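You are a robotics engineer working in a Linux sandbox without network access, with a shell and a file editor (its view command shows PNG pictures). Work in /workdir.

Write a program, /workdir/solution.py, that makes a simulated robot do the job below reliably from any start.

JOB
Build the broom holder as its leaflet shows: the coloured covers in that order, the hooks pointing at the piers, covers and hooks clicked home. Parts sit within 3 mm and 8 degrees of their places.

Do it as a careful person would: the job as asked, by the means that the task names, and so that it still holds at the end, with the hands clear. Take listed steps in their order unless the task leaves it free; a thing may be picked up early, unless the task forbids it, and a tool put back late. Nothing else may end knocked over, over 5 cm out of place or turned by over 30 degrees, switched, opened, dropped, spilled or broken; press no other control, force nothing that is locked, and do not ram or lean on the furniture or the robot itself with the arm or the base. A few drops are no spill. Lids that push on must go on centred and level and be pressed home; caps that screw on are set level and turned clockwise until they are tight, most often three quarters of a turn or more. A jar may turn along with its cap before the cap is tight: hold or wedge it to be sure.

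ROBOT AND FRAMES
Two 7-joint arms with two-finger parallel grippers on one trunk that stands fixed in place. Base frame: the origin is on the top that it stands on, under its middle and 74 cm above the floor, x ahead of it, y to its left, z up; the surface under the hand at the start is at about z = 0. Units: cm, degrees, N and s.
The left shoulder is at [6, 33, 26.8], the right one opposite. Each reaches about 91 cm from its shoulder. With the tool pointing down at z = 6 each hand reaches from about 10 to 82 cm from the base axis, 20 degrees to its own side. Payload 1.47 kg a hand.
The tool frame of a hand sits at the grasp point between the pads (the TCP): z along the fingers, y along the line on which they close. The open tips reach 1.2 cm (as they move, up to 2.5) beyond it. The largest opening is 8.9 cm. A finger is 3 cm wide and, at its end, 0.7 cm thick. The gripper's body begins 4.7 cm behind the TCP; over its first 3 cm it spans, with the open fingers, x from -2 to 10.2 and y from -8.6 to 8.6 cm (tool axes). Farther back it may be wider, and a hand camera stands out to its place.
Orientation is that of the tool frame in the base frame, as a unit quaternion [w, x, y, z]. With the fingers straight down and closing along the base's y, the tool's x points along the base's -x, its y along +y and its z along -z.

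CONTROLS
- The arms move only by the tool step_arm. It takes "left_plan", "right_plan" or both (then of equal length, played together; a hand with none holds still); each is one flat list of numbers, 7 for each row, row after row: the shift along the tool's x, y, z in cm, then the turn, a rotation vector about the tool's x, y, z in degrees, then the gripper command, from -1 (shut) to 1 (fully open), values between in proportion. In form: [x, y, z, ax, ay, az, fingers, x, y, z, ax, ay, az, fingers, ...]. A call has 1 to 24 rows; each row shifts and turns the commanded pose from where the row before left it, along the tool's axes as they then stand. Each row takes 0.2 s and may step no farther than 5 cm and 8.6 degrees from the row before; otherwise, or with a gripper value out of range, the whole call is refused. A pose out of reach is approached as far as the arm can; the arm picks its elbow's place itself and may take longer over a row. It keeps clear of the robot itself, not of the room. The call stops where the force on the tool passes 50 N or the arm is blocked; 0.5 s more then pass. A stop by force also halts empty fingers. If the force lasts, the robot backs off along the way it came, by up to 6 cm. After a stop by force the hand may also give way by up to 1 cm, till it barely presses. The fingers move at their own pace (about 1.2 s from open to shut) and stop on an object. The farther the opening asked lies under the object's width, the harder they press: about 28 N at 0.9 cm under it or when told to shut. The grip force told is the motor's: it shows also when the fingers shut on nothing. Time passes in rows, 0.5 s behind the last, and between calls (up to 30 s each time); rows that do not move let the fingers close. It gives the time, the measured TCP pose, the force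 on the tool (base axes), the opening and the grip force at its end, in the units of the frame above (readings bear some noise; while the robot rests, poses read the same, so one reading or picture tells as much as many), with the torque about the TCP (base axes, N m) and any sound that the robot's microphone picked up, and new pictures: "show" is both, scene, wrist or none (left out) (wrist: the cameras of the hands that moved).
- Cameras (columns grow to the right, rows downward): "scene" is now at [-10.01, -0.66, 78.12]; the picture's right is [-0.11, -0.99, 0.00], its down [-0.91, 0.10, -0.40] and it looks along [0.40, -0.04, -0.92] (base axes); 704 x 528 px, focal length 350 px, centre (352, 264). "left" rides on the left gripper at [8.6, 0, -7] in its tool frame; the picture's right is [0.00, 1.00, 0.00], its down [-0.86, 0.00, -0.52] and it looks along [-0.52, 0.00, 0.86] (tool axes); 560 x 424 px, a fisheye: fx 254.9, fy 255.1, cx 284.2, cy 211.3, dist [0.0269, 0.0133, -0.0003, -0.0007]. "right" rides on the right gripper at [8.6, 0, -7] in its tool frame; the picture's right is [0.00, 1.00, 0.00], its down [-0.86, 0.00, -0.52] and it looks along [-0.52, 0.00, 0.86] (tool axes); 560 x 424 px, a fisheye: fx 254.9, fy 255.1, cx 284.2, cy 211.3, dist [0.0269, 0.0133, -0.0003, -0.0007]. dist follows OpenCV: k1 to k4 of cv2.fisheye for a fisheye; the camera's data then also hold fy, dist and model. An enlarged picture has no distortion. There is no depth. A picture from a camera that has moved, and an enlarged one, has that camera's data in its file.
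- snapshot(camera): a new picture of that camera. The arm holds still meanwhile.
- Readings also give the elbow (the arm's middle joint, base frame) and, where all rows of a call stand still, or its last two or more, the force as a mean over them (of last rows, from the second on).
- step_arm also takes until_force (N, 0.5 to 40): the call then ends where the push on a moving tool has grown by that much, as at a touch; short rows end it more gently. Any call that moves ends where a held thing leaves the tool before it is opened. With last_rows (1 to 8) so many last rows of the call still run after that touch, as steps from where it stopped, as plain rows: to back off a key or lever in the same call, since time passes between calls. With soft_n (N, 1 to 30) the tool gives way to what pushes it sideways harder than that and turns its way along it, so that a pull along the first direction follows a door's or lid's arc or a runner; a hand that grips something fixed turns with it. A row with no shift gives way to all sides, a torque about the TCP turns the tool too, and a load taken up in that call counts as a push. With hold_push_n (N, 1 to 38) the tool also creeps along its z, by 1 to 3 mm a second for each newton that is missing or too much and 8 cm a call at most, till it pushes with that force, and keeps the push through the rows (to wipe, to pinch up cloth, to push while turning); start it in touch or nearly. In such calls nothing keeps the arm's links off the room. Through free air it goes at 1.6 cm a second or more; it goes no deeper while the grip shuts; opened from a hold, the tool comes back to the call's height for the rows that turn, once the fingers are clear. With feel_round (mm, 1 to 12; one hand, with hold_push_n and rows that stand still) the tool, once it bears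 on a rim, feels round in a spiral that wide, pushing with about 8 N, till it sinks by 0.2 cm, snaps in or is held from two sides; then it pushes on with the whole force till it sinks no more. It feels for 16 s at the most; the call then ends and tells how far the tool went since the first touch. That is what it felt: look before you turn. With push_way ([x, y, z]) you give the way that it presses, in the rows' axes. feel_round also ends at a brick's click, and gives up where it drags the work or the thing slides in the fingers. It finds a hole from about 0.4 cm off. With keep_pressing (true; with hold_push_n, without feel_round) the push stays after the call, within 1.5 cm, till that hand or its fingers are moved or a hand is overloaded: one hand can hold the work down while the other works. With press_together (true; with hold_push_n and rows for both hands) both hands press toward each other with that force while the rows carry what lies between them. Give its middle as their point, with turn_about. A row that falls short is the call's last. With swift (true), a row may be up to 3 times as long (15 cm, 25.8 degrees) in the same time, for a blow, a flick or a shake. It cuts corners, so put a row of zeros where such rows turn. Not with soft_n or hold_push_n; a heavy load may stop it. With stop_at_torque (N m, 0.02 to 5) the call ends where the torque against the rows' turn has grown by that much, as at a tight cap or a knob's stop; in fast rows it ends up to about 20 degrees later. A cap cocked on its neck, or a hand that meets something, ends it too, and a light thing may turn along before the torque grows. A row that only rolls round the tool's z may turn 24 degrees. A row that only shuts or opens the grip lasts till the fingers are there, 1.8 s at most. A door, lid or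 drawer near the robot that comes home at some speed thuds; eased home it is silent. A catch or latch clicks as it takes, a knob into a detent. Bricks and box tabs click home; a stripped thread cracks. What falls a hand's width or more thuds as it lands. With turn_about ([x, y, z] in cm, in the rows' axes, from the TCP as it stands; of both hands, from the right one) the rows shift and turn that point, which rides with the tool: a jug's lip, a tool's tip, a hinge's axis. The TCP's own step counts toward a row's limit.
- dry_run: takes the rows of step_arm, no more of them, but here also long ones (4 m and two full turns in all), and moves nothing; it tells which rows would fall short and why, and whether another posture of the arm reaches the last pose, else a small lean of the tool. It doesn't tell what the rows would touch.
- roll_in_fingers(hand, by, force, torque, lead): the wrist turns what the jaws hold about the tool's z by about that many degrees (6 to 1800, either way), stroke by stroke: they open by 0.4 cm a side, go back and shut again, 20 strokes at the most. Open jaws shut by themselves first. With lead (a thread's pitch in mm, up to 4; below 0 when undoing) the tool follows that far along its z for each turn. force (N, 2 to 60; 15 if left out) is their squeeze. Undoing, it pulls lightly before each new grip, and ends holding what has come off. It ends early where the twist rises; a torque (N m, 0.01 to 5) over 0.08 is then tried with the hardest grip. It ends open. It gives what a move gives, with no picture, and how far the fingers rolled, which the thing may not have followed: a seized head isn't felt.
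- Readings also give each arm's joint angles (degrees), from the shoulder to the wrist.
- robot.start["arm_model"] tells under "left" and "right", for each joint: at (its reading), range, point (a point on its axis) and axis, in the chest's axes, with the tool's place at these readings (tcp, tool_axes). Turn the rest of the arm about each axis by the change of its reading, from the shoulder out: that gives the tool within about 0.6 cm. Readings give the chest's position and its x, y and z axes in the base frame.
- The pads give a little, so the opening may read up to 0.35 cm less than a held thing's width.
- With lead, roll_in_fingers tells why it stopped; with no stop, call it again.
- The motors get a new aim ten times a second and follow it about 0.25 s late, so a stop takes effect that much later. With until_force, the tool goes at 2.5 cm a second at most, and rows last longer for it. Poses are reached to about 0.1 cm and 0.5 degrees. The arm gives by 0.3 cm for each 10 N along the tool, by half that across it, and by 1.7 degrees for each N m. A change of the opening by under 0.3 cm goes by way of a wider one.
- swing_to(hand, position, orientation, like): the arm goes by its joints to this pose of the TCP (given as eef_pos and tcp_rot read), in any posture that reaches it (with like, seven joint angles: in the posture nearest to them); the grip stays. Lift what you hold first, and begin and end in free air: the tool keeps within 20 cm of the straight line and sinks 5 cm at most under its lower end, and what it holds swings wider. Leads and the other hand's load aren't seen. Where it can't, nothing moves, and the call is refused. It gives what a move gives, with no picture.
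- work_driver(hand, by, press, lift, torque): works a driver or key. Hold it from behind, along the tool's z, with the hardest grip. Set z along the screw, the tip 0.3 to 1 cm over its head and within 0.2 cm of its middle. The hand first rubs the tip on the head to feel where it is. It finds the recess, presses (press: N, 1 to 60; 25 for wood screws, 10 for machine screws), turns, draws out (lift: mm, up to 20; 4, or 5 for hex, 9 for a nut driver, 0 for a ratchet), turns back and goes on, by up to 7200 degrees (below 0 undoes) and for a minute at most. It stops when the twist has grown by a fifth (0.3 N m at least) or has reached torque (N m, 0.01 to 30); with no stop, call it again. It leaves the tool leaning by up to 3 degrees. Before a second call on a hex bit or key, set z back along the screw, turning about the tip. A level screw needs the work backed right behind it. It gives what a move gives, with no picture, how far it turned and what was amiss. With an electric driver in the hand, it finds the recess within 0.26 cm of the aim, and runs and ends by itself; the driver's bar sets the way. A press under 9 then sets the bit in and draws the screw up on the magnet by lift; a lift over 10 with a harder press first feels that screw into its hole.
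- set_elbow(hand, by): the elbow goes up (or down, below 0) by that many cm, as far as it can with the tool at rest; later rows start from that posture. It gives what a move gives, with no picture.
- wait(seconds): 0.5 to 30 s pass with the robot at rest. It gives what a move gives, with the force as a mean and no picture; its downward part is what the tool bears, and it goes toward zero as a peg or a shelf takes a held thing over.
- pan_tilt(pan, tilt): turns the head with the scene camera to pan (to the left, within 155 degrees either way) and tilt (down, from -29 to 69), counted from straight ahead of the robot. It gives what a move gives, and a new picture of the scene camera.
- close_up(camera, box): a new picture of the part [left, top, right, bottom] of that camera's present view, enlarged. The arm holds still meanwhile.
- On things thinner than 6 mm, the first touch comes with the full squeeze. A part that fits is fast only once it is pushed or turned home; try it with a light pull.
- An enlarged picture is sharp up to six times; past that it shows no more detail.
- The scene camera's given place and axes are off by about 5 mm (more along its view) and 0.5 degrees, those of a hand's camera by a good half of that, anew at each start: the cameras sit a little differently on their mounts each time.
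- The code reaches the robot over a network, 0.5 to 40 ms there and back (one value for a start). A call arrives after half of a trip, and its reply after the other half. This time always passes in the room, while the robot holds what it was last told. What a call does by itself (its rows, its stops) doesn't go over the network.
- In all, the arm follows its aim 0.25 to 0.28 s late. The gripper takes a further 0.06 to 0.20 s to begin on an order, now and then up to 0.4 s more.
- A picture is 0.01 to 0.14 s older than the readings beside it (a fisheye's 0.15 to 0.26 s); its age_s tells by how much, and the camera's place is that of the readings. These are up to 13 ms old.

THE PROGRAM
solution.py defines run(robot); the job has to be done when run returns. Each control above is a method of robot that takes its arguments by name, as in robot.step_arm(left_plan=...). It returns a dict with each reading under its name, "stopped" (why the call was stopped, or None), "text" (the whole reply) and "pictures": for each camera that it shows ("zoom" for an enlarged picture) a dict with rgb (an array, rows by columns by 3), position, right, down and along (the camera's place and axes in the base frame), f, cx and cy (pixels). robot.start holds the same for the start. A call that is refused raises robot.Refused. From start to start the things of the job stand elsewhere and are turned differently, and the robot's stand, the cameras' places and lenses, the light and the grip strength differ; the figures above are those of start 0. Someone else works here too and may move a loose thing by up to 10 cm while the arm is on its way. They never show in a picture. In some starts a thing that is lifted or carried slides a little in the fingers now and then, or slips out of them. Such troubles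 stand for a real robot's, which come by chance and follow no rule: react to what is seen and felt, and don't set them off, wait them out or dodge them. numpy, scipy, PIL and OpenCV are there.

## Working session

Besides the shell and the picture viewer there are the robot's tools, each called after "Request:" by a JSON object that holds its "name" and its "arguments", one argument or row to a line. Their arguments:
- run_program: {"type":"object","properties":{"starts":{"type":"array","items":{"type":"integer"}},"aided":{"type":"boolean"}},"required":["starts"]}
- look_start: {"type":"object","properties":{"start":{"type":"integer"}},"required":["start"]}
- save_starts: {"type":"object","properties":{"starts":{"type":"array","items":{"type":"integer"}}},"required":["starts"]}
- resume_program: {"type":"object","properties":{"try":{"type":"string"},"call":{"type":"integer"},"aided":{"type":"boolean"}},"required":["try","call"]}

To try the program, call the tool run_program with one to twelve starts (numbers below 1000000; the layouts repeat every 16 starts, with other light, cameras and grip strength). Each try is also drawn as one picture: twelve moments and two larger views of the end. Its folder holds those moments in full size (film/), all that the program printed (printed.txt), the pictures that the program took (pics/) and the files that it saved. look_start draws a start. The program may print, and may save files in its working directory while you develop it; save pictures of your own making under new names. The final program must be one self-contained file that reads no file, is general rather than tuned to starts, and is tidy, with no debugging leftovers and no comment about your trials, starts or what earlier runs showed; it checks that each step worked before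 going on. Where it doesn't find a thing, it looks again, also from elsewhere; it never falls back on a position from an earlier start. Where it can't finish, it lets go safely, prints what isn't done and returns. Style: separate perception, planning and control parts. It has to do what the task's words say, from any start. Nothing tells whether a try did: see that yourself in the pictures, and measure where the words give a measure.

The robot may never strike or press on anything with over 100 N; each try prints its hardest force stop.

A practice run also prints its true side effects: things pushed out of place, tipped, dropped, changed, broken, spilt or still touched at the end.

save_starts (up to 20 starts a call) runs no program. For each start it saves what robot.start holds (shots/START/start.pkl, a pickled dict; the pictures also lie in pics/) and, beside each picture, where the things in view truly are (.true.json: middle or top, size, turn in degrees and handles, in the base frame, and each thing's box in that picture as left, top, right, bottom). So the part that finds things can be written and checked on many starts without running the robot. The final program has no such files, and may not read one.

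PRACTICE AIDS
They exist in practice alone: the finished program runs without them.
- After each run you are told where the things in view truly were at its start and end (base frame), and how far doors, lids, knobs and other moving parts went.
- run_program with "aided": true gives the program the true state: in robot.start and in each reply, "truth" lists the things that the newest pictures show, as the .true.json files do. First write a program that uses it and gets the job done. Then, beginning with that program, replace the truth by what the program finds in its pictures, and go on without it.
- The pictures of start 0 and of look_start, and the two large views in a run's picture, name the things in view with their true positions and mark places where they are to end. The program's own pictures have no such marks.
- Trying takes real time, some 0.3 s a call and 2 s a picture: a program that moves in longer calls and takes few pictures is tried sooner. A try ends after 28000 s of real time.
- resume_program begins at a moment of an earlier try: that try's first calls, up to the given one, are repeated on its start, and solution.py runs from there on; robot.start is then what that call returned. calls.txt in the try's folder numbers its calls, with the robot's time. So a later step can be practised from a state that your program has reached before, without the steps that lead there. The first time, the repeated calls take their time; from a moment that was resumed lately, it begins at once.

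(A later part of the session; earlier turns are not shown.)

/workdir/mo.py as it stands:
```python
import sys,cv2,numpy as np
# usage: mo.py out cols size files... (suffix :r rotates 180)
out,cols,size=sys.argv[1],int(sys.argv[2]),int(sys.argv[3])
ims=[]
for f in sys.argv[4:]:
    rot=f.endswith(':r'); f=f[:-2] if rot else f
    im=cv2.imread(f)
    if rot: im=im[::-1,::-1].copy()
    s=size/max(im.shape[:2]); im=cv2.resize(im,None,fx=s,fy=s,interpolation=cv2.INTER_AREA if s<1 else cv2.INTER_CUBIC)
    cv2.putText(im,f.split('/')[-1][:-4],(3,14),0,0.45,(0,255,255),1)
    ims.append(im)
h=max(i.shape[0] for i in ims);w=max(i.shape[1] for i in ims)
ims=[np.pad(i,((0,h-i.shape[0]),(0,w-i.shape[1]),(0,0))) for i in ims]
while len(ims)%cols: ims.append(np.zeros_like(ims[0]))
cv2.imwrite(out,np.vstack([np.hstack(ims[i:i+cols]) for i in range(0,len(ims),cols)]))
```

View /workdir/pics/a.png

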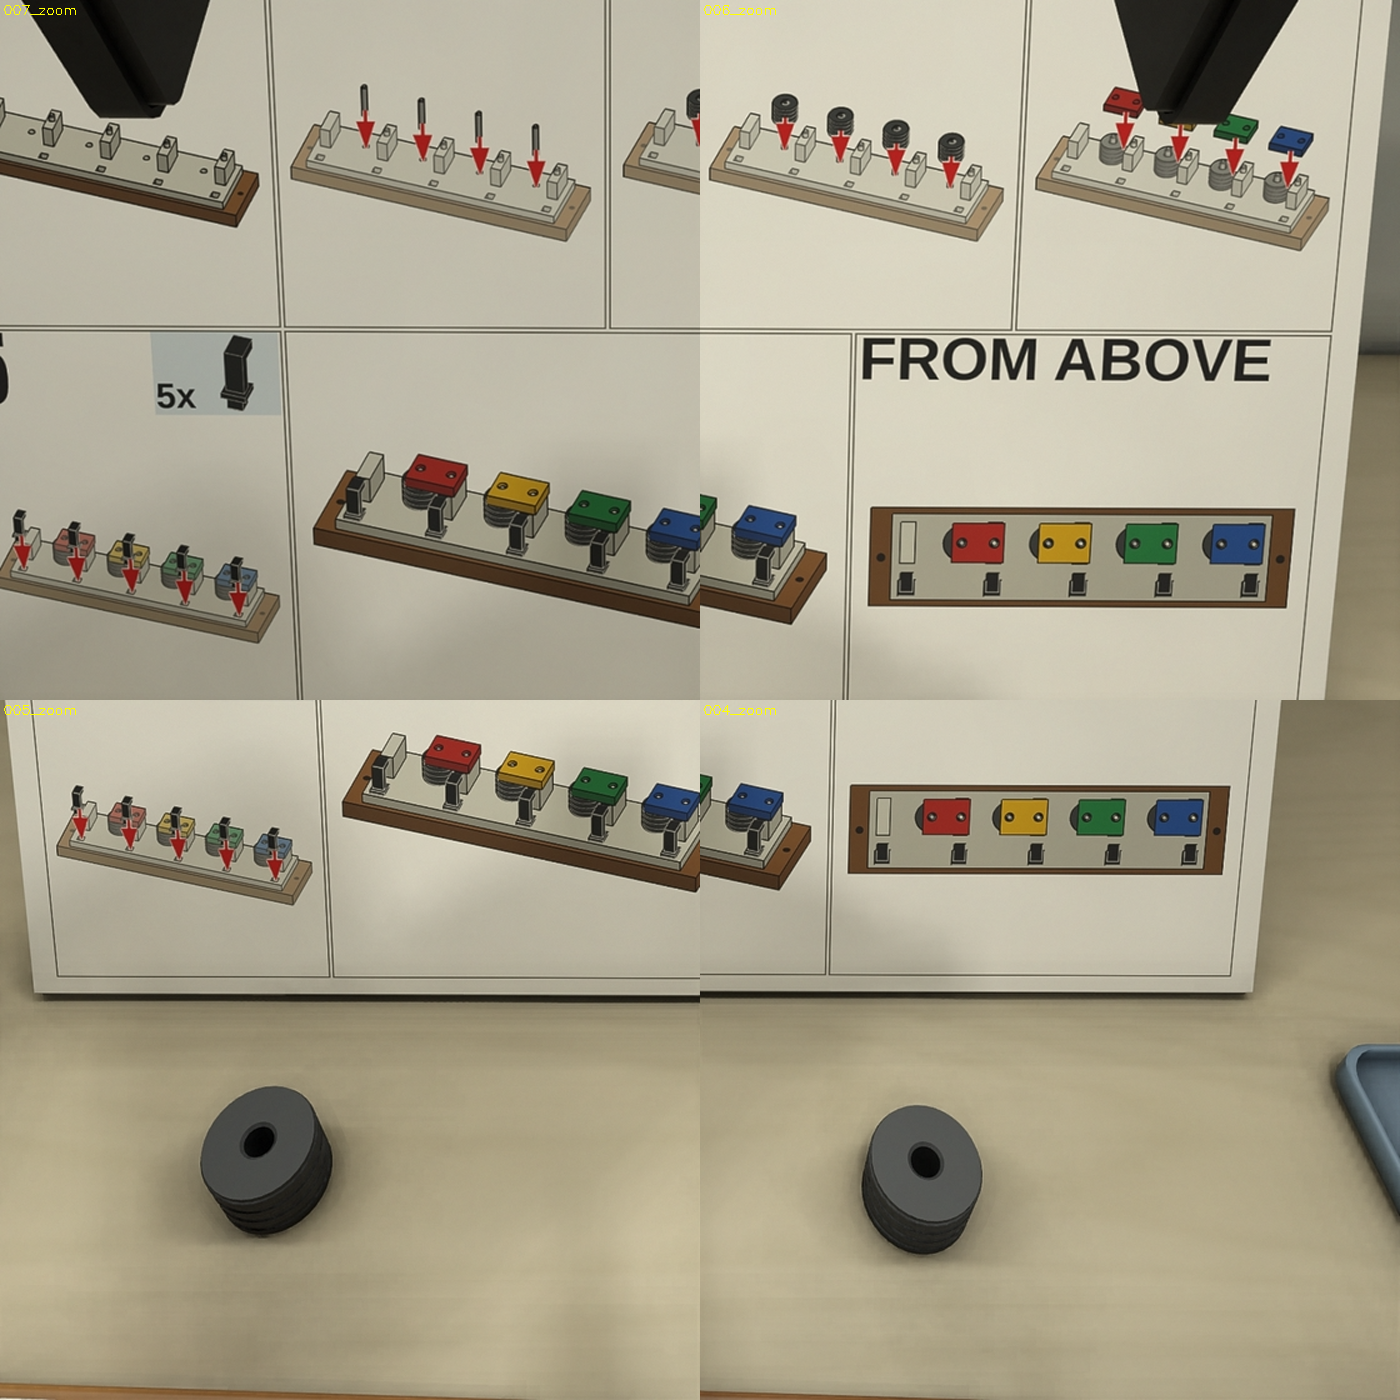

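View /workdir/pics/b.png

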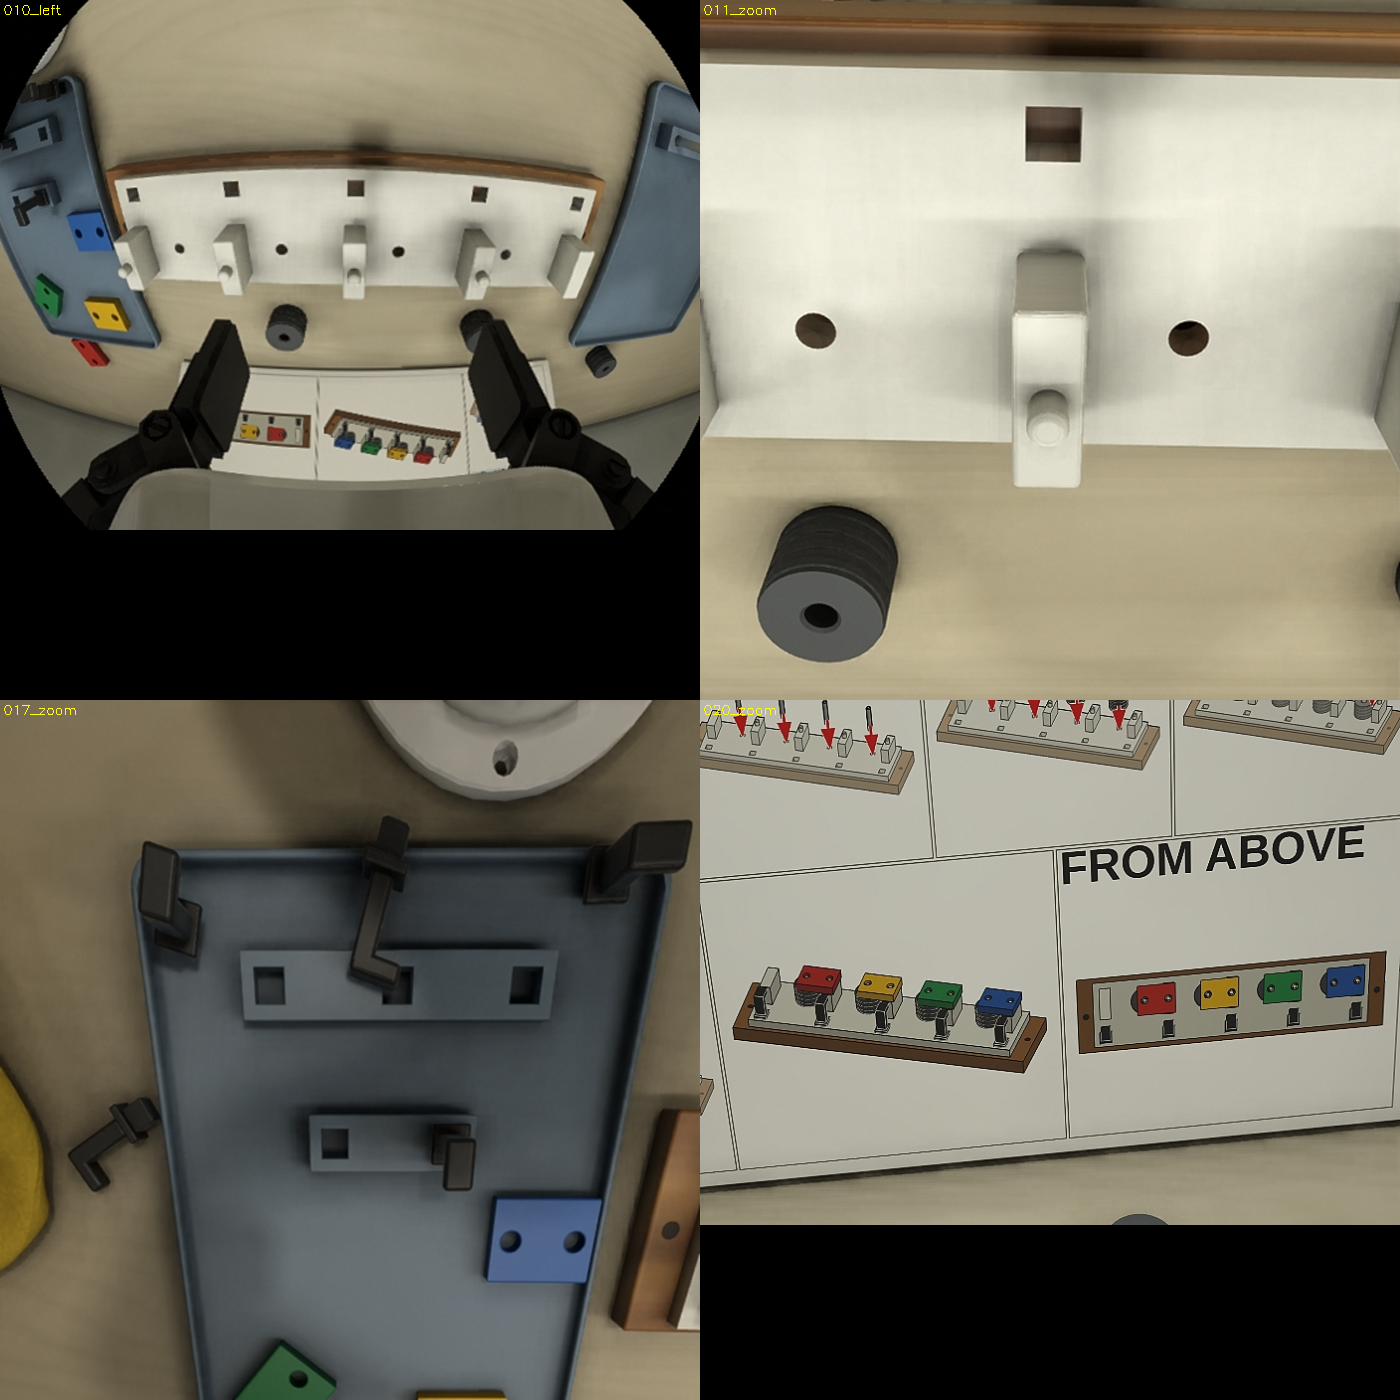

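```bash
cd /workdir; mkdir -p dev; cat > dev/base0.py <<'E'
import numpy as np, cv2, pickle, time
from scipy.spatial.transform import Rotation as Rot
def q2R(q): return Rot.from_quat([q[1],q[2],q[3],q[0]]).as_matrix()
def R2q(R):
    q=Rot.from_matrix(R).as_quat(); return [float(q[3]),float(q[0]),float(q[1]),float(q[2])]
DOWN=np.array([[-1.,0,0],[0,1,0],[0,0,-1]])
def Rz(a): return Rot.from_euler('z',a,degrees=True).as_matrix()
def Ry(a): return Rot.from_euler('y',a,degrees=True).as_matrix()
def Rx(a): return Rot.from_euler('x',a,degrees=True).as_matrix()
S={'shots':[]}
def pose(h): return np.array(S['r'][h+'_eef_pos']),q2R(S['r'][h+'_tcp_rot'])
def brief(h):
    r=S['r']; return f"{h} p {r[h+'_eef_pos']} q {r[h+'_tcp_rot']} j {r[h+'_joint angles']} el {r[h+'_elbow']} F {r[h+'_contact_force']} w {r[h+'_grip_width']} st {r['stopped']}"
def rows_to(p0,R0,p,R,g):
    rv=Rot.from_matrix(R0.T@R).as_rotvec(degrees=True)
    d=np.linalg.norm(np.array(p)-p0)
    n=int(max(np.ceil(d/4.5),np.ceil(np.linalg.norm(rv)/8),1))
    rows=[];Rc=R0
    for i in range(min(n,24)):
        rows+=list(Rc.T@(np.array(p)-p0)/n)+list(rv/n)+[g]
        Rc=Rc@Rot.from_rotvec(rv/n,degrees=True).as_matrix()
    return [float(v) for v in rows]
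def goto(robot,h,p,R,g=1):
    S['r']=robot.step_arm(**{h+'_plan':rows_to(*pose(h),p,R,g)})
    print('goto',brief(h))
def swing(robot,h,p,R,like=None):
    try:
        kw={} if like is None else {'like':[float(v) for v in like]}
        S['r']=robot.swing_to(hand=h,position=[float(v) for v in p],orientation=R2q(R),**kw)
        print('swing',brief(h)); return True
    except robot.Refused as e:
        print('swing refused',e); return False
def settle(robot): S['r']=robot.wait(seconds=0.6)
def shot(robot,h,box=None,tag='',cam=None):
    cam=cam or h
    r=robot.snapshot(camera=cam) if box is None else robot.close_up(camera=cam,box=[float(b) for b in box])
    pic=r['pictures'][cam if box is None else 'zoom']
    S['shots'].append(dict(pic=pic,hand=cam,tag=tag,r={k:v for k,v in S['r'].items() if k not in('pictures','truth')}))
def lookpose(P,d,yaw,tilt=0):
    R=Rz(yaw)@Ry(tilt)@DOWN
    cam=np.array(P)-d*(R@np.array([-0.52,0,0.854]))
    return cam-R@np.array([8.6,0,-7]),R
def zbox(z,c=(284,211)):
    w=560/z/2; return [c[0]-w,c[1]-w,c[0]+w,c[1]+w]
def save(name='shots.pkl'): pickle.dump(S['shots'],open(name,'wb'))
E
cat dev/base0.py > solution.py; cat >> solution.py <<'E'
def dry(robot,h,p,R):
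    p0,R0=pose(h)
    up=np.array([p[0],p[1],p0[2]])
    rows=list(R0.T@(up-p0))+list(Rot.from_matrix(R0.T@R).as_rotvec(degrees=True))+[1]+list(R.T@(np.array(p)-up))+[0,0,0,1]
    r=robot.dry_run(**{h+'_plan':[float(v) for v in rows]})
    print('DRY',h,p,{k:v for k,v in r.items() if k!='truth'})
def run(robot):
    S['r']=robot.start
    t=time.time()
    swing(robot,'left',[30,35,28],Rz(-90)@DOWN)
    swing(robot,'right',[35,-33,22],Rz(180)@DOWN,[0,0,0,120,0,60,0])
    print(S['r']['text'])
    for p in ([14.6,-28.6,5],[15.6,-37,4],[15.7,-44.7,5],[11,-42.7,3],[20,-33,3],[24,-33,3],[28,-33,3],[35,27,7],[35,35,7]):
        dry(robot,'right',p,Rz(180)@DOWN)
    for p in ([14.6,-28.6,5],[15.6,-37,4],[38,-30,8],[38,-34,8]):
        dry(robot,'left',p,Rz(-90)@DOWN)
    print(time.time()-t)
    swing(robot,'right',[35,-45,28],Rz(90)@DOWN)
    for P,d,yaw,tilt,z in (([27,-5,3],30,0,0,1.8),([27,-5,3],30,-90,0,1.8),([27,-5,3],30,180,0,1.8),([27,-5,3],28,180,25,1.8),([27,7,3],22,-135,0,3),([27,7,3],22,-90,-20,3),([27,-17,3],22,-60,0,3),([27,-5,4],25,0,-30,3),([27,-5,4],22,-90,-30,4),([18.3,28.5,3],25,180,0,3),([18.3,28.5,3],25,110,0,3),([38.1,6.4,1.4],22,0,-10,5),([38.1,6.4,1.4],22,-90,10,5)):
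        p,R=lookpose(P,d,yaw,tilt)
        if swing(robot,'left',p,R):
            settle(robot); shot(robot,'left',zbox(z))
    print(time.time()-t)
    save()
E
```

```text
(no output)
```

Request:
{"name": "run_program", "arguments": {
  "starts": [0]
}}

```text
start 0: the program ran to its end; ended at 61 s after 55 calls; force stops 0; side effects: none; picture: runs/003_start0/film.png
truly, at the start (base frame, cm): holder rail middle [27.2, -5.2, 3.5], turned -91.0 degrees; steel axle middle [18.3, 35.1, 2.9], turned -90.0 degrees; rubber roller middle [4.3, 13.4, 1.4], turned 140.0 degrees; steel axle middle [18.3, 30.7, 2.9], turned -90.0 degrees; rubber roller middle [38.1, 6.4, 1.4], turned 0.0 degrees; steel axle middle [18.3, 26.3, 2.9], turned -90.0 degrees; rubber roller middle [45.0, 25.4, 1.4], turned 67.0 degrees; steel axle middle [18.3, 21.9, 2.9], turned -90.0 degrees; rubber roller middle [37.4, -11.3, 1.4], turned -148.0 degrees; red cover middle [44.7, -40.3, 0.6], turned -168.0 degrees; yellow cover middle [37.3, -32.3, 1.0], turned -90.0 degrees; green cover middle [35.5, -42.0, 1.0], turned 140.0 degrees; blue cover middle [27.4, -29.3, 1.0], turned -90.0 degrees; cloth hook middle [14.6, -28.6, 2.7], turned 1.0 degrees; cloth hook middle [15.6, -37.0, 2.1], turned 0.0 degrees; cloth hook middle [15.7, -44.7, 2.7], turned 75.0 degrees
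truly, at the end (base frame, cm): holder rail middle [27.2, -5.2, 3.5], turned -91.0 degrees; steel axle middle [18.3, 35.1, 2.9], turned -90.0 degrees; rubber roller middle [4.3, 13.4, 1.4], turned 140.0 degrees; steel axle middle [18.3, 30.7, 2.9], turned -90.0 degrees; rubber roller middle [38.1, 6.4, 1.4], turned 0.0 degrees; steel axle middle [18.3, 26.3, 2.9], turned -90.0 degrees; rubber roller middle [45.0, 25.4, 1.4], turned 67.0 degrees; steel axle middle [18.3, 21.9, 2.9], turned -90.0 degrees; rubber roller middle [37.4, -11.3, 1.4], turned -148.0 degrees; red cover middle [44.7, -40.3, 0.6], turned -168.0 degrees; yellow cover middle [37.3, -32.3, 1.0], turned -90.0 degrees; green cover middle [35.5, -42.0, 1.0], turned 140.0 degrees; blue cover middle [27.4, -29.3, 1.0], turned -90.0 degrees; cloth hook middle [14.6, -28.6, 2.7], turned 1.0 degrees; cloth hook middle [15.6, -37.0, 2.1], turned 0.0 degrees; cloth hook middle [15.7, -44.7, 2.7], turned 75.0 degrees
hes the last pose from here)', 'pictures': {}}
10.922190189361572
swing right p [35.01, -44.97, 27.99] q [-0.001, -0.706, 0.708, -0.002] j [-40.2, -33.8, 14.2, 137.9, 8.0, 75.0, 59.7] el [-2.47, -24.41, 53.93] F [0.4, 0.4, 0.6] w 8.87 st None
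swing left p [19.97, -5.04, 21.55] q [0.001, 0.001, 1.0, 0.003] j [48.6, -12.0, 20.2, 131.0, 4.5, 60.6, -114.0] el [3.67, 32.82, 56.51] F [-0.3, -0.7, 0.0] w 8.87 st None
swing left p [26.99, 2.04, 21.57] q [-0.001, 0.707, 0.708, -0.002] j [-30.6, -61.6, 64.2, 132.1, 52.6, 88.2, 101.4] el [-12.7, 16.58, 42.8] F [0.3, 1.1, -0.8] w 8.87 st None
swing left p [34.03, -5.04, 21.57] q [-0.001, 1.0, 0.0, -0.002] j [29.3, 1.5, 24.5, 117.4, -0.6, 61.4, 54.1] el [9.91, 28.33, 56.18] F [0.1, 0.0, -0.8] w 8.87 st None
swing left p [25.26, -4.94, 20.85] q [-0.001, 0.976, 0.001, 0.218] j [35.3, -15.0, 36.3, 137.5, -20.4, 48.2, 84.2] el [1.29, 32.39, 56.11] F [-0.8, 0.3, -0.2] w 8.87 st None
swing left p [29.01, 9.08, 14.81] q [0.001, 0.923, 0.385, 0.0] j [37.0, -20.8, 9.1, 151.5, 4.3, 49.1, 88.0] el [1.15, 35.52, 56.32] F [0.6, -0.2, -0.1] w 8.87 st None
swing left p [27.01, 13.75, 13.11] q [0.124, 0.695, 0.697, -0.124] j [19.8, -39.3, 15.3, 169.8, 39.8, 44.2, 94.8] el [-8.21, 36.76, 52.48] F [-0.4, 0.2, -0.1] w 8.87 st None
swing left p [25.56, -14.53, 14.84] q [0.0, 0.499, 0.866, 0.001] j [125.5, 28.0, -64.9, 112.5, 29.7, 58.6, 166.9] el [0.64, 17.31, 51.74] F [-0.4, 0.6, -0.5] w 8.87 st None
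swing left p [15.98, -5.04, 14.24] q [0.259, 0.0, 0.966, 0.002] j [151.9, -13.1, -61.0, 141.0, -50.5, 59.0, -55.9] el [11.81, 30.81, 55.76] F [0.0, -0.1, -0.8] w 8.87 st None
swing left p [27.04, 3.35, 12.72] q [0.184, 0.683, 0.682, -0.184] j [46.6, -21.1, 4.9, 162.7, 56.8, 24.1, 91.5] el [1.83, 36.77, 55.94] F [-0.1, 0.1, -0.1] w 8.87 st None
swing left p [22.65, 28.52, 17.34] q [0.003, 1.0, 0.002, 0.002] j [24.4, -70.1, -8.9, 172.1, -8.3, 77.6, 23.3] el [-16.95, 44.62, 41.65] F [0.0, -1.1, 0.2] w 8.87 st None
swing left p [19.8, 24.32, 17.37] q [0.001, 0.817, -0.576, -0.001] j [58.9, -77.4, -23.1, 171.7, -22.4, 85.1, -14.7] el [-6.67, 57.59, 37.76] F [-0.5, 0.0, 0.4] w 8.87 st None
swing left p [33.27, 6.41, 12.56] q [0.087, 0.001, 0.996, 0.001] j [99.2, -18.6, -52.6, 148.5, -34.6, 41.4, -106.9] el [11.13, 38.37, 55.73] F [0.0, 0.6, 0.0] w 8.87 st None
swing left p [38.11, 7.15, 13.45] q [-0.063, 0.704, 0.704, 0.062] j [65.0, 1.6, -22.8, 130.7, -8.4, 55.1, 137.5] el [10.09, 28.61, 56.06] F [0.5, -0.1, 0.3] w 8.87 st None
63.77914261817932
```

```bash
cd /workdir; grep -e DRY -e allow -e swing runs/003_start0/printed.txt | head -16 | cut -c1-900; ls runs/003_start0; P=runs/003_start0/pics; python3 mo.py pics/a.png 4 400 $P/*zoom.png
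```

```text
swing left p [29.93, 35.02, 27.96] q [0.002, 0.707, 0.707, -0.002] j [-90.1, -84.3, 39.3, 141.5, 43.6, 113.9, 25.5] el [9.25, 4.0, 33.83] F [0.0, -0.5, 0.3] w 8.87 st None
swing right p [34.97, -32.97, 22.05] q [0.002, 1.0, -0.001, -0.001] j [-0.5, -36.2, 0.7, 150.1, 0.2, 66.1, 0.0] el [-6.9, -32.74, 53.3] F [-0.7, 0.2, 0.0] w 8.87 st None
DRY right [14.6, -28.6, 5] {'stopped': None, 'text': "right hand would fall short: row 1, 2 (row 1: the arm would meet the robot's body; short by 1.8 cm and 0.0 degrees; no clear posture reaches the last pose from here)", 'right hand would fall short': "row 1, 2 (row 1: the arm would meet the robot's body; short by 1.8 cm and 0.0 degrees; no clear posture reaches the last pose from here)", 'pictures': {}}
DRY right [15.6, -37, 4] {'stopped': None, 'text': "right hand would fall short: row 1, 2 (row 1: the arm would meet the robot's body; short by 1.8 cm and 0.0 degrees; no clear posture reaches the last pose from here)", 'right hand would fall short': "row 1, 2 (row 1: the arm would meet the robot's body; short by 1.8 cm and 0.0 degrees; no clear posture reaches the last pose from here)", 'pictures': {}}
DRY right [15.7, -44.7, 5] {'stopped': None, 'text': 'right hand would fall short: row 2 (row 2: joint 2, 4 at its end (1 is at the shoulder); short by 3.3 cm and 0.0 degrees; another posture of the arm reaches the last pose)', 'right hand would fall short': 'row 2 (row 2: joint 2, 4 at its end (1 is at the shoulder); short by 3.3 cm and 0.0 degrees; another posture of the arm reaches the last pose)', 'pictures': {}}
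DRY right [11, -42.7, 3] {'stopped': None, 'text': "right hand would fall short: row 1, 2 (row 1: the arm would meet the robot's body; short by 3.2 cm and 0.0 degrees; no clear posture reaches the last pose from here)", 'right hand would fall short': "row 1, 2 (row 1: the arm would meet the robot's body; short by 3.2 cm and 0.0 degrees; no clear posture reaches the last pose from here)", 'pictures': {}}
DRY right [20, -33, 3] {'stopped': None, 'text': 'right hand would fall short: row 2 (row 2: joint 2, 4 at its end (1 is at the shoulder); short by 7.1 cm and 0.0 degrees; another posture of the arm reaches the last pose)', 'right hand would fall short': 'row 2 (row 2: joint 2, 4 at its end (1 is at the shoulder); short by 7.1 cm and 0.0 degrees; another posture of the arm reaches the last pose)', 'pictures': {}}
DRY right [24, -33, 3] {'stopped': None, 'text': 'every row is in reach', 'every row is in reach': '', 'pictures': {}}
DRY right [28, -33, 3] {'stopped': None, 'text': 'every row is in reach', 'every row is in reach': '', 'pictures': {}}
DRY right [35, 27, 7] {'stopped': None, 'text': 'right hand would fall short: row 1 (row 1: the arm would meet the other arm; short by 1.9 cm and 0.0 degrees; another posture of the arm reaches the last pose)', 'right hand would fall short': 'row 1 (row 1: the arm would meet the other arm; short by 1.9 cm and 0.0 degrees; another posture of the arm reaches the last pose)', 'pictures': {}}
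DRY right [35, 35, 7] {'stopped': None, 'text': 'right hand would fall short: row 1, 2 (row 1: the arm would meet the other arm; short by 9.8 cm and 0.0 degrees; no clear posture reaches the last pose from here)', 'right hand would fall short': 'row 1, 2 (row 1: the arm would meet the other arm; short by 9.8 cm and 0.0 degrees; no clear posture reaches the last pose from here)', 'pictures': {}}
DRY left [14.6, -28.6, 5] {'stopped': None, 'text': 'left hand would fall short: row 1, 2 (row 1: the arm would meet the other arm; short by 8.1 cm and 0.0 degrees; no clear posture reaches the last pose from here)', 'left hand would fall short': 'row 1, 2 (row 1: the arm would meet the other arm; short by 8.1 cm and 0.0 degrees; no clear posture reaches the last pose from here)', 'pictures': {}}
DRY left [15.6, -37, 4] {'stopped': None, 'text': 'left hand would fall short: row 1, 2 (row 1: the arm would meet the other arm; short by 11.5 cm and 0.0 degrees; no clear posture reaches the last pose from here)', 'left hand would fall short': 'row 1, 2 (row 1: the arm would meet the other arm; short by 11.5 cm and 0.0 degrees; no clear posture reaches the last pose from here)', 'pictures': {}}
DRY left [38, -30, 8] {'stopped': None, 'text': 'left hand would fall short: row 1, 2 (row 1: the arm would meet the other arm; short by 6.6 cm and 0.0 degrees; no clear posture reaches the last pose from here; it does with the tool turned by [0.0, -30.0, 0.0] degrees about the base axes)', 'left hand would fall short': 'row 1, 2 (row 1: the arm would meet the other arm; short by 6.6 cm and 0.0 degrees; no clear posture reaches the last pose from here; it does with the tool turned by [0.0, -30.0, 0.0] degrees about the base axes)', 'pictures': {}}
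DRY left [38, -34, 8] {'stopped': None, 'text': 'left hand would fall short: row 1, 2 (row 1: the arm would meet the other arm; short by 10.6 cm and 0.0 degrees; no clear posture reaches the last pose from here)', 'left hand would fall short': 'row 1, 2 (row 1: the arm would meet the other arm; short by 10.6 cm and 0.0 degrees; no clear posture reaches the last pose from here)', 'pictures': {}}
swing right p [35.01, -44.97, 27.99] q [-0.001, -0.706, 0.708, -0.002] j [-40.2, -33.8, 14.2, 137.9, 8.0, 75.0, 59.7] el [-2.47, -24.41, 53.93] F [0.4, 0.4, 0.6] w 8.87 st None
calls.txt
film
film.png
pics
printed.txt
shots.pkl
solution.py
```

View /workdir/pics/a.png

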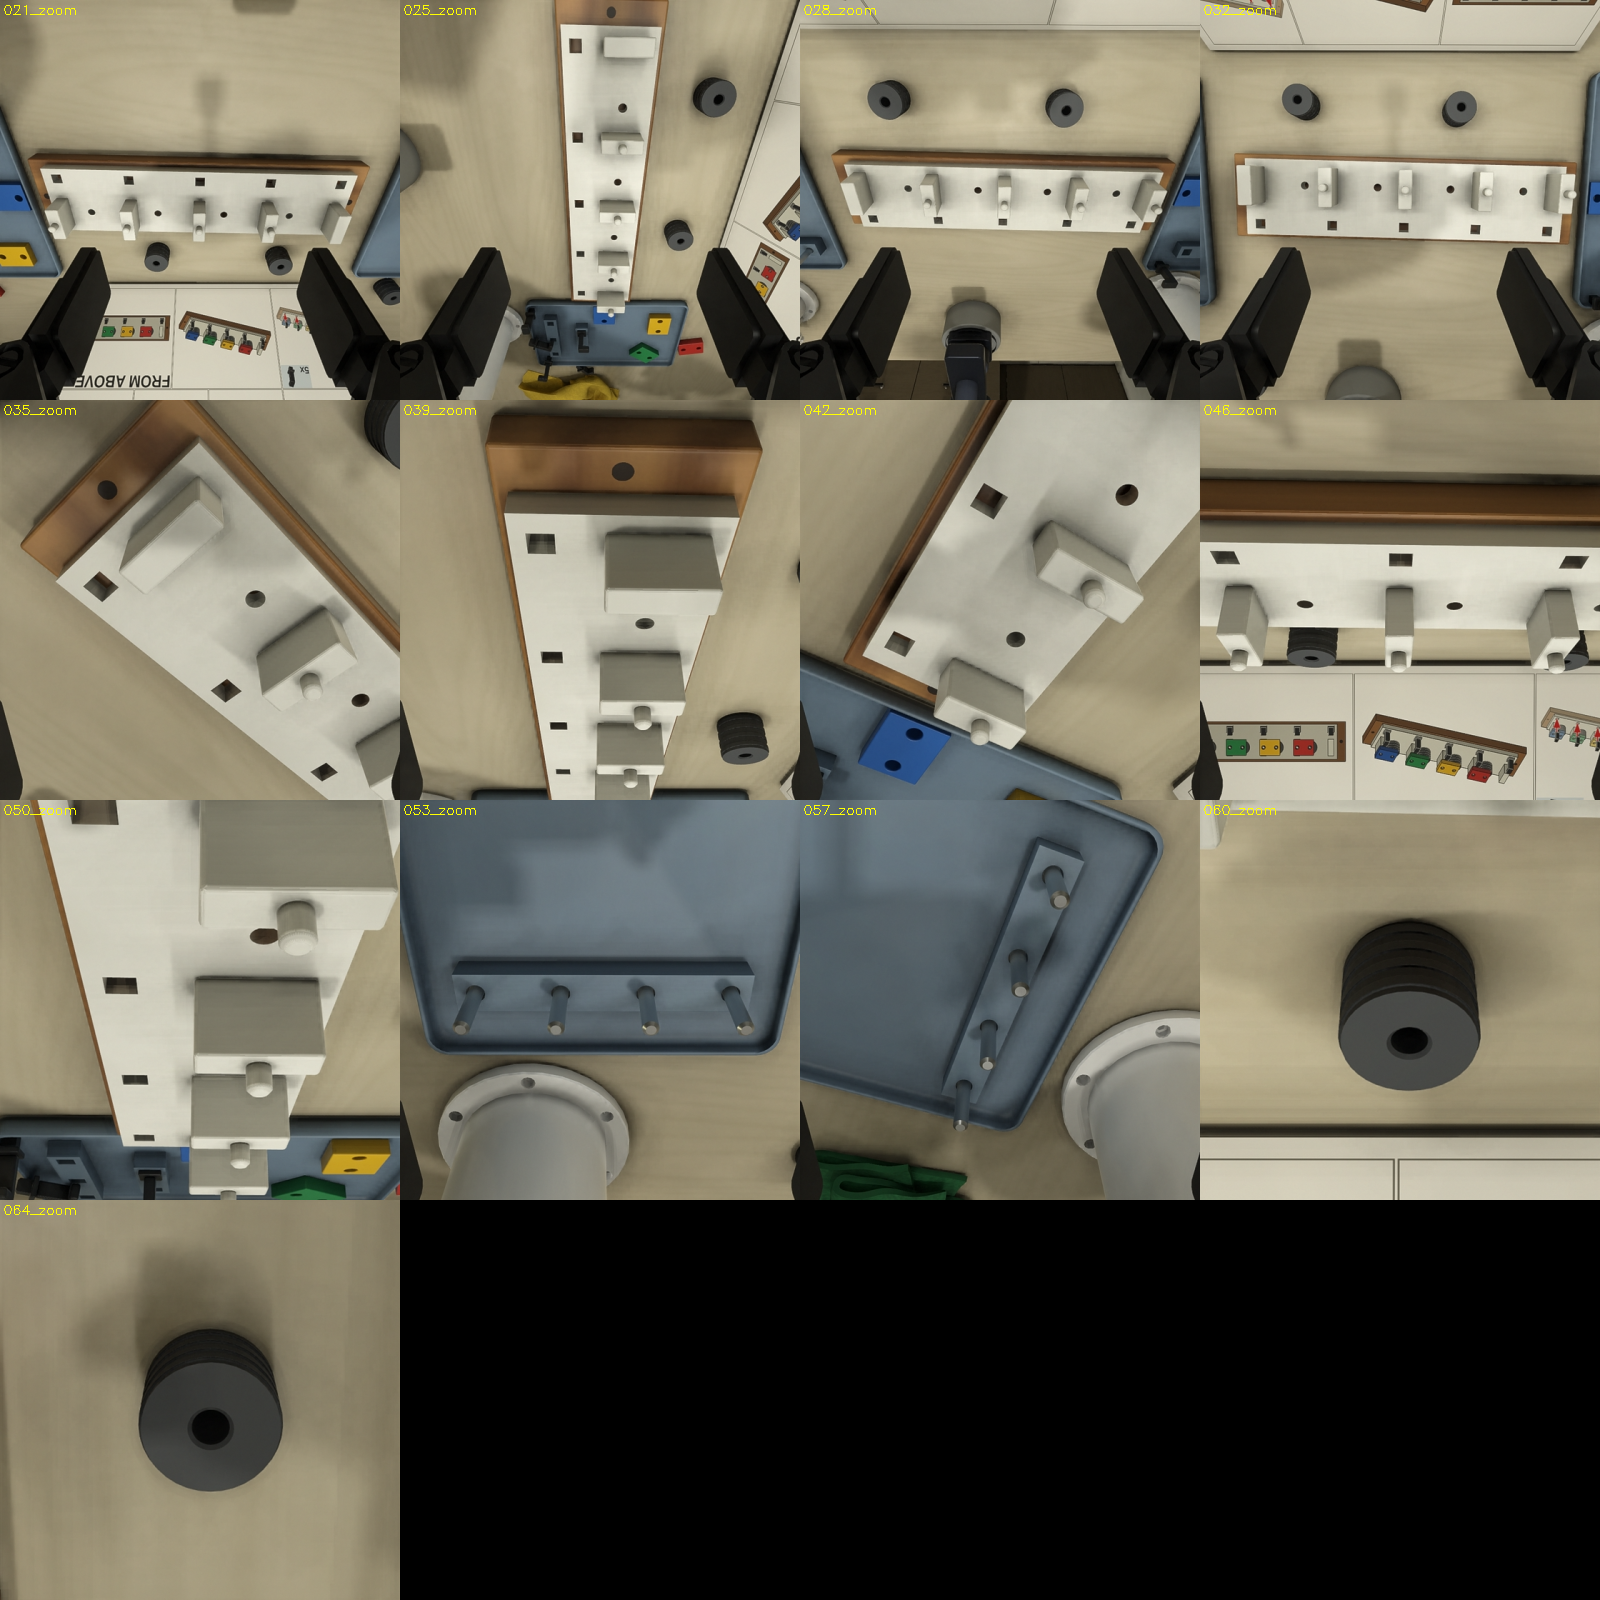

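```bash
cd /workdir; cat > dev/kin0.py <<'E'
def rodrigues(axis, angle):
    K = np.array([[0, -axis[2], axis[1]], [axis[2], 0, -axis[0]], [-axis[1], axis[0], 0]])
    a = np.radians(angle)[:, None, None]
    return np.eye(3) + np.sin(a) * K + (1 - np.cos(a)) * (K @ K)
class Chain:
    def __init__(self, start, hand):
        m = start['arm_model'][hand]
        axes = np.array(start['chest axes']); origin = np.array(start['chest position'])
        self.at = np.array(m['at']); self.range = np.array(m['range'])
        self.point = origin + np.array(m['point']) @ axes
        a = np.array(m['axis']) @ axes
        self.axis = a / np.linalg.norm(a, axis=1, keepdims=True)
        self.tcp = origin + np.array(m['tcp']) @ axes
        self.tool = (np.array(m['tool_axes']) @ axes).T
    def forward(self, q):
        q = np.atleast_2d(q); n = len(q)
        R = np.tile(np.eye(3), (n, 1, 1)); t = np.zeros((n, 3))
        pts = np.empty((n, 7, 3)); axs = np.empty((n, 7, 3))
        for i in range(7):
            pts[:, i] = R @ self.point[i] + t; axs[:, i] = R @ self.axis[i]
            R = R @ rodrigues(self.axis[i], q[:, i] - self.at[i])
            t = pts[:, i] - R @ self.point[i]
        return pts, axs, R @ self.tcp + t, R @ self.tool
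    def solve(self, p, R, q, steps=60, pull=0.0):
        q = np.array(np.atleast_2d(q), float)
        lo, hi = self.range[:, 0] + 3, self.range[:, 1] - 3
        for k in range(steps):
            pts, axs, tcp, tool = self.forward(q)
            e = np.hstack([p - tcp, 25 * Rot.from_matrix(R @ tool.transpose(0, 2, 1)).as_rotvec()])
            J = np.concatenate([np.cross(axs, tcp[:, None] - pts), 25 * axs], 2).transpose(0, 2, 1)
            inv = J.transpose(0, 2, 1) @ np.linalg.inv(J @ J.transpose(0, 2, 1) + 2 * np.eye(6))
            d = np.degrees(inv @ e[..., None])
            if pull and k < steps - 8:
                g = -pull * (q * np.array([0, 0, 1, 0, .3, 0, 0]))[..., None]
                d += g - inv @ (J @ g)
            d = d[..., 0]
            q = np.clip(q + d * np.minimum(1, 25 / (np.abs(d).max(1, keepdims=True) + 1e-9)), lo, hi)
        return q, np.linalg.norm(e, axis=1) < 0.1
def best_like(ch,p,R):
    rng=np.random.default_rng(0)
    seeds=rng.uniform(ch.range[:,0],ch.range[:,1],(60,7))*np.array([.6,.6,.3,1,.5,1,1])
    q,ok=ch.solve(np.array(p,float),R,seeds,pull=0.3)
    q=q[ok]
    if not len(q): return None
    c=np.abs(q)@np.array([.3,0,1,0,.4,0,.1])
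    return q[np.argmin(c)]
def sw(robot,h,p,R):
    q=best_like(Chain(robot.start,h),p,R); print('like',None if q is None else q.round(0))
    return swing(robot,h,p,R,q)
E
cat dev/base0.py dev/kin0.py > solution.py; cat >> solution.py <<'E'
def run(robot):
    S['r']=robot.start
    t=time.time()
    sw(robot,'left',[30,45,28],Rz(180)@DOWN)
    sw(robot,'right',[35,-33,22],Rz(180)@DOWN)
    A=[23.3,-33.0,3];B=[22.2,-47.6,1];C=[15.6,-37,2];Dd=[14.6,-28.6,2.7];Cv=[37.3,-32.3,1.5]
    for P,d,yaw,tilt,z in (([27,-5,3],30,180,0,1.8),([27,-5,3],30,90,0,1.8),([27,-5,3],30,0,0,1.8),([27,-5,3],28,180,25,1.8),([27,-5,3],28,130,-20,1.8),
        (A,22,180,0,5),(A,22,90,0,5),(A,24,-90,-25,5),(A,24,90,-25,5),(A,24,180,-25,5),(B,20,180,15,5),(B,20,120,0,5),(B,20,-120,-10,5),(C,22,180,0,5),(Dd,24,180,-20,5),(Cv,20,180,20,4),(Cv,20,90,-10,4),(Cv,20,0,-10,4),([25,-37,0],36,180,10,1.8),([25,-37,0],36,100,0,1.8)):
        p,R=lookpose(P,d,yaw,tilt)
        if sw(robot,'right',p,R):
            settle(robot); shot(robot,'right',zbox(z))
    sw(robot,'right',[35,-25,30],Rz(180)@DOWN)
    sw(robot,'left',[33,10,25],Rz(180)@DOWN)
    for g,yaw in ((1,180),(-0.75,180),(-0.75,90)):
        goto(robot,'left',[33,10,25],Rz(yaw)@DOWN,g)
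        S['r']=robot.step_arm(left_plan=[0,0,0,0,0,0,g]*8); print(brief('left'))
        p,R=lookpose([33,10,31],32,90,-58)
        sw(robot,'right',p,R); settle(robot); shot(robot,'right',zbox(2.0)); shot(robot,'left')
    print(time.time()-t)
    save()
E
```

```text
(no output)
```

Request:
{"name": "run_program", "arguments": {
  "starts": [0]
}}

```text
start 0: the program ran to its end; ended at 99 s after 78 calls; force stops 0; side effects: none; picture: runs/004_start0/film.png
truly, at the start (base frame, cm): holder rail middle [27.2, -5.2, 3.5], turned -91.0 degrees; steel axle middle [18.3, 35.1, 2.9], turned -90.0 degrees; rubber roller middle [4.3, 13.4, 1.4], turned 140.0 degrees; steel axle middle [18.3, 30.7, 2.9], turned -90.0 degrees; rubber roller middle [38.1, 6.4, 1.4], turned 0.0 degrees; steel axle middle [18.3, 26.3, 2.9], turned -90.0 degrees; rubber roller middle [45.0, 25.4, 1.4], turned 67.0 degrees; steel axle middle [18.3, 21.9, 2.9], turned -90.0 degrees; rubber roller middle [37.4, -11.3, 1.4], turned -148.0 degrees; red cover middle [44.7, -40.3, 0.6], turned -168.0 degrees; yellow cover middle [37.3, -32.3, 1.0], turned -90.0 degrees; green cover middle [35.5, -42.0, 1.0], turned 140.0 degrees; blue cover middle [27.4, -29.3, 1.0], turned -90.0 degrees; cloth hook middle [14.6, -28.6, 2.7], turned 1.0 degrees; cloth hook middle [15.6, -37.0, 2.1], turned 0.0 degrees; cloth hook middle [15.7, -44.7, 2.7], turned 75.0 degrees
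truly, at the end (base frame, cm): holder rail middle [27.2, -5.2, 3.5], turned -91.0 degrees; steel axle middle [18.3, 35.1, 2.9], turned -90.0 degrees; rubber roller middle [4.3, 13.4, 1.4], turned 140.0 degrees; steel axle middle [18.3, 30.7, 2.9], turned -90.0 degrees; rubber roller middle [38.1, 6.4, 1.4], turned 0.0 degrees; steel axle middle [18.3, 26.3, 2.9], turned -90.0 degrees; rubber roller middle [45.0, 25.4, 1.4], turned 67.0 degrees; steel axle middle [18.3, 21.9, 2.9], turned -90.0 degrees; rubber roller middle [37.4, -11.3, 1.4], turned -148.0 degrees; red cover middle [44.7, -40.3, 0.6], turned -168.0 degrees; yellow cover middle [37.3, -32.3, 1.0], turned -90.0 degrees; green cover middle [35.5, -42.0, 1.0], turned 140.0 degrees; blue cover middle [27.4, -29.3, 1.0], turned -90.0 degrees; cloth hook middle [14.6, -28.6, 2.7], turned 1.0 degrees; cloth hook middle [23.7, -34.0, 2.8], turned -90.0 degrees; cloth hook middle [23.3, -48.7, 0.8], turned 119.0 degrees
-11. -57.  -0. 158.   2.  69. -11.]
swing right p [30.85, -36.99, 25.09] q [0.001, 0.996, 0.0, 0.087] j [-10.6, -56.8, 0.0, 158.1, 1.9, 68.9, -11.1] el [-15.34, -28.65, 47.16] F [-0.3, -0.6, 0.4] w 8.87 st None
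like [-34. -46.   0. 153.   0.  73.  46.]
swing right p [26.74, -46.97, 23.75] q [-0.001, 0.765, -0.644, 0.002] j [-34.1, -46.8, 0.0, 153.3, 0.1, 73.2, 46.0] el [-8.61, -22.73, 50.42] F [-0.3, 0.3, 0.1] w 8.87 st None
like [ 15. -35.  -0. 137.   0.  79.  15.]
swing right p [35.02, -24.98, 29.99] q [0.0, 1.0, 0.001, 0.001] j [14.9, -35.4, 0.5, 136.6, 0.3, 78.6, 15.0] el [-6.51, -36.37, 53.71] F [-0.8, -0.1, -0.1] w 8.87 st None
like [ 40. -23.   0. 136.   0.  67.  40.]
swing left p [32.98, 9.97, 24.98] q [0.0, 1.0, 0.001, 0.0] j [38.5, -23.1, 1.7, 135.9, 0.7, 67.2, 39.9] el [0.63, 36.81, 55.58] F [0.7, 0.0, 0.8] w 8.87 st None
goto left p [33.04, 10.04, 24.99] q [0.0, 1.0, 0.001, 0.0] j [38.4, -23.2, 1.7, 136.0, 0.8, 67.2, 39.8] el [0.55, 37.21, 55.86] F [-0.3, 0.3, -0.1] w 8.87 st None
left p [33.04, 10.03, 24.99] q [0.0, 1.0, 0.001, 0.0] j [38.4, -23.2, 1.7, 136.0, 0.8, 67.2, 39.8] el [0.7, 37.02, 55.82] F [0.0, 0.3, -0.1] w 8.87 st None
like [ 11. -42.  -5. 149.  58.  74.  79.]
swing right p [32.98, -11.45, 34.92] q [0.341, -0.617, 0.621, 0.342] j [10.4, -41.6, -4.1, 149.0, 57.8, 73.9, 79.4] el [-9.13, -36.12, 52.15] F [-0.4, 0.3, -0.1] w 8.87 st None
goto left p [32.89, 10.07, 25.05] q [0.0, 1.0, -0.003, -0.001] j [38.5, -23.4, 1.7, 136.1, 0.8, 67.4, 39.5] el [0.55, 37.25, 55.92] F [1.5, 0.0, 0.3] w 1.14 st None
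left p [32.89, 10.07, 25.04] q [0.0, 1.0, -0.003, -0.001] j [38.5, -23.4, 1.7, 136.1, 0.8, 67.4, 39.5] el [0.55, 37.25, 55.92] F [0.1, 0.4, -0.2] w 1.14 st None
like [ 11. -42.  -5. 149.  58.  74.  79.]
swing right p [32.96, -11.45, 34.92] q [0.342, -0.618, 0.62, 0.342] j [10.5, -41.6, -4.2, 149.1, 57.8, 73.9, 79.3] el [-9.13, -36.12, 52.15] F [-0.1, 0.1, -0.1] w 8.87 st None
goto left p [33.09, 9.92, 25.05] q [-0.001, 0.709, -0.705, 0.0] j [53.6, -23.5, -11.5, 135.7, -5.1, 67.4, -44.7] el [2.79, 39.42, 55.77] F [0.3, -0.2, 0.3] w 1.14 st None
left p [33.09, 9.93, 25.04] q [-0.001, 0.709, -0.705, 0.0] j [53.6, -23.5, -11.5, 135.7, -5.1, 67.4, -44.8] el [2.79, 39.42, 55.77] F [-0.5, -0.5, -0.3] w 1.14 st None
like [ 11. -42.  -5. 149.  58.  74.  79.]
swing right p [32.96, -11.45, 34.92] q [0.342, -0.618, 0.62, 0.342] j [10.5, -41.6, -4.2, 149.1, 57.8, 73.9, 79.3] el [-9.13, -36.12, 52.15] F [0.4, 0.5, 0.9] w 8.87 st None
106.4800078868866
```

```bash
cd /workdir; grep -c refused runs/004_start0/printed.txt; P=runs/004_start0/pics; ls $P/*zoom.png | wc -l; python3 mo.py pics/a.png 4 400 $(ls $P/*zoom.png | sed -n '6,19p;21,23p' | grep -v xxx | head -16)
```

```text
2
21
```

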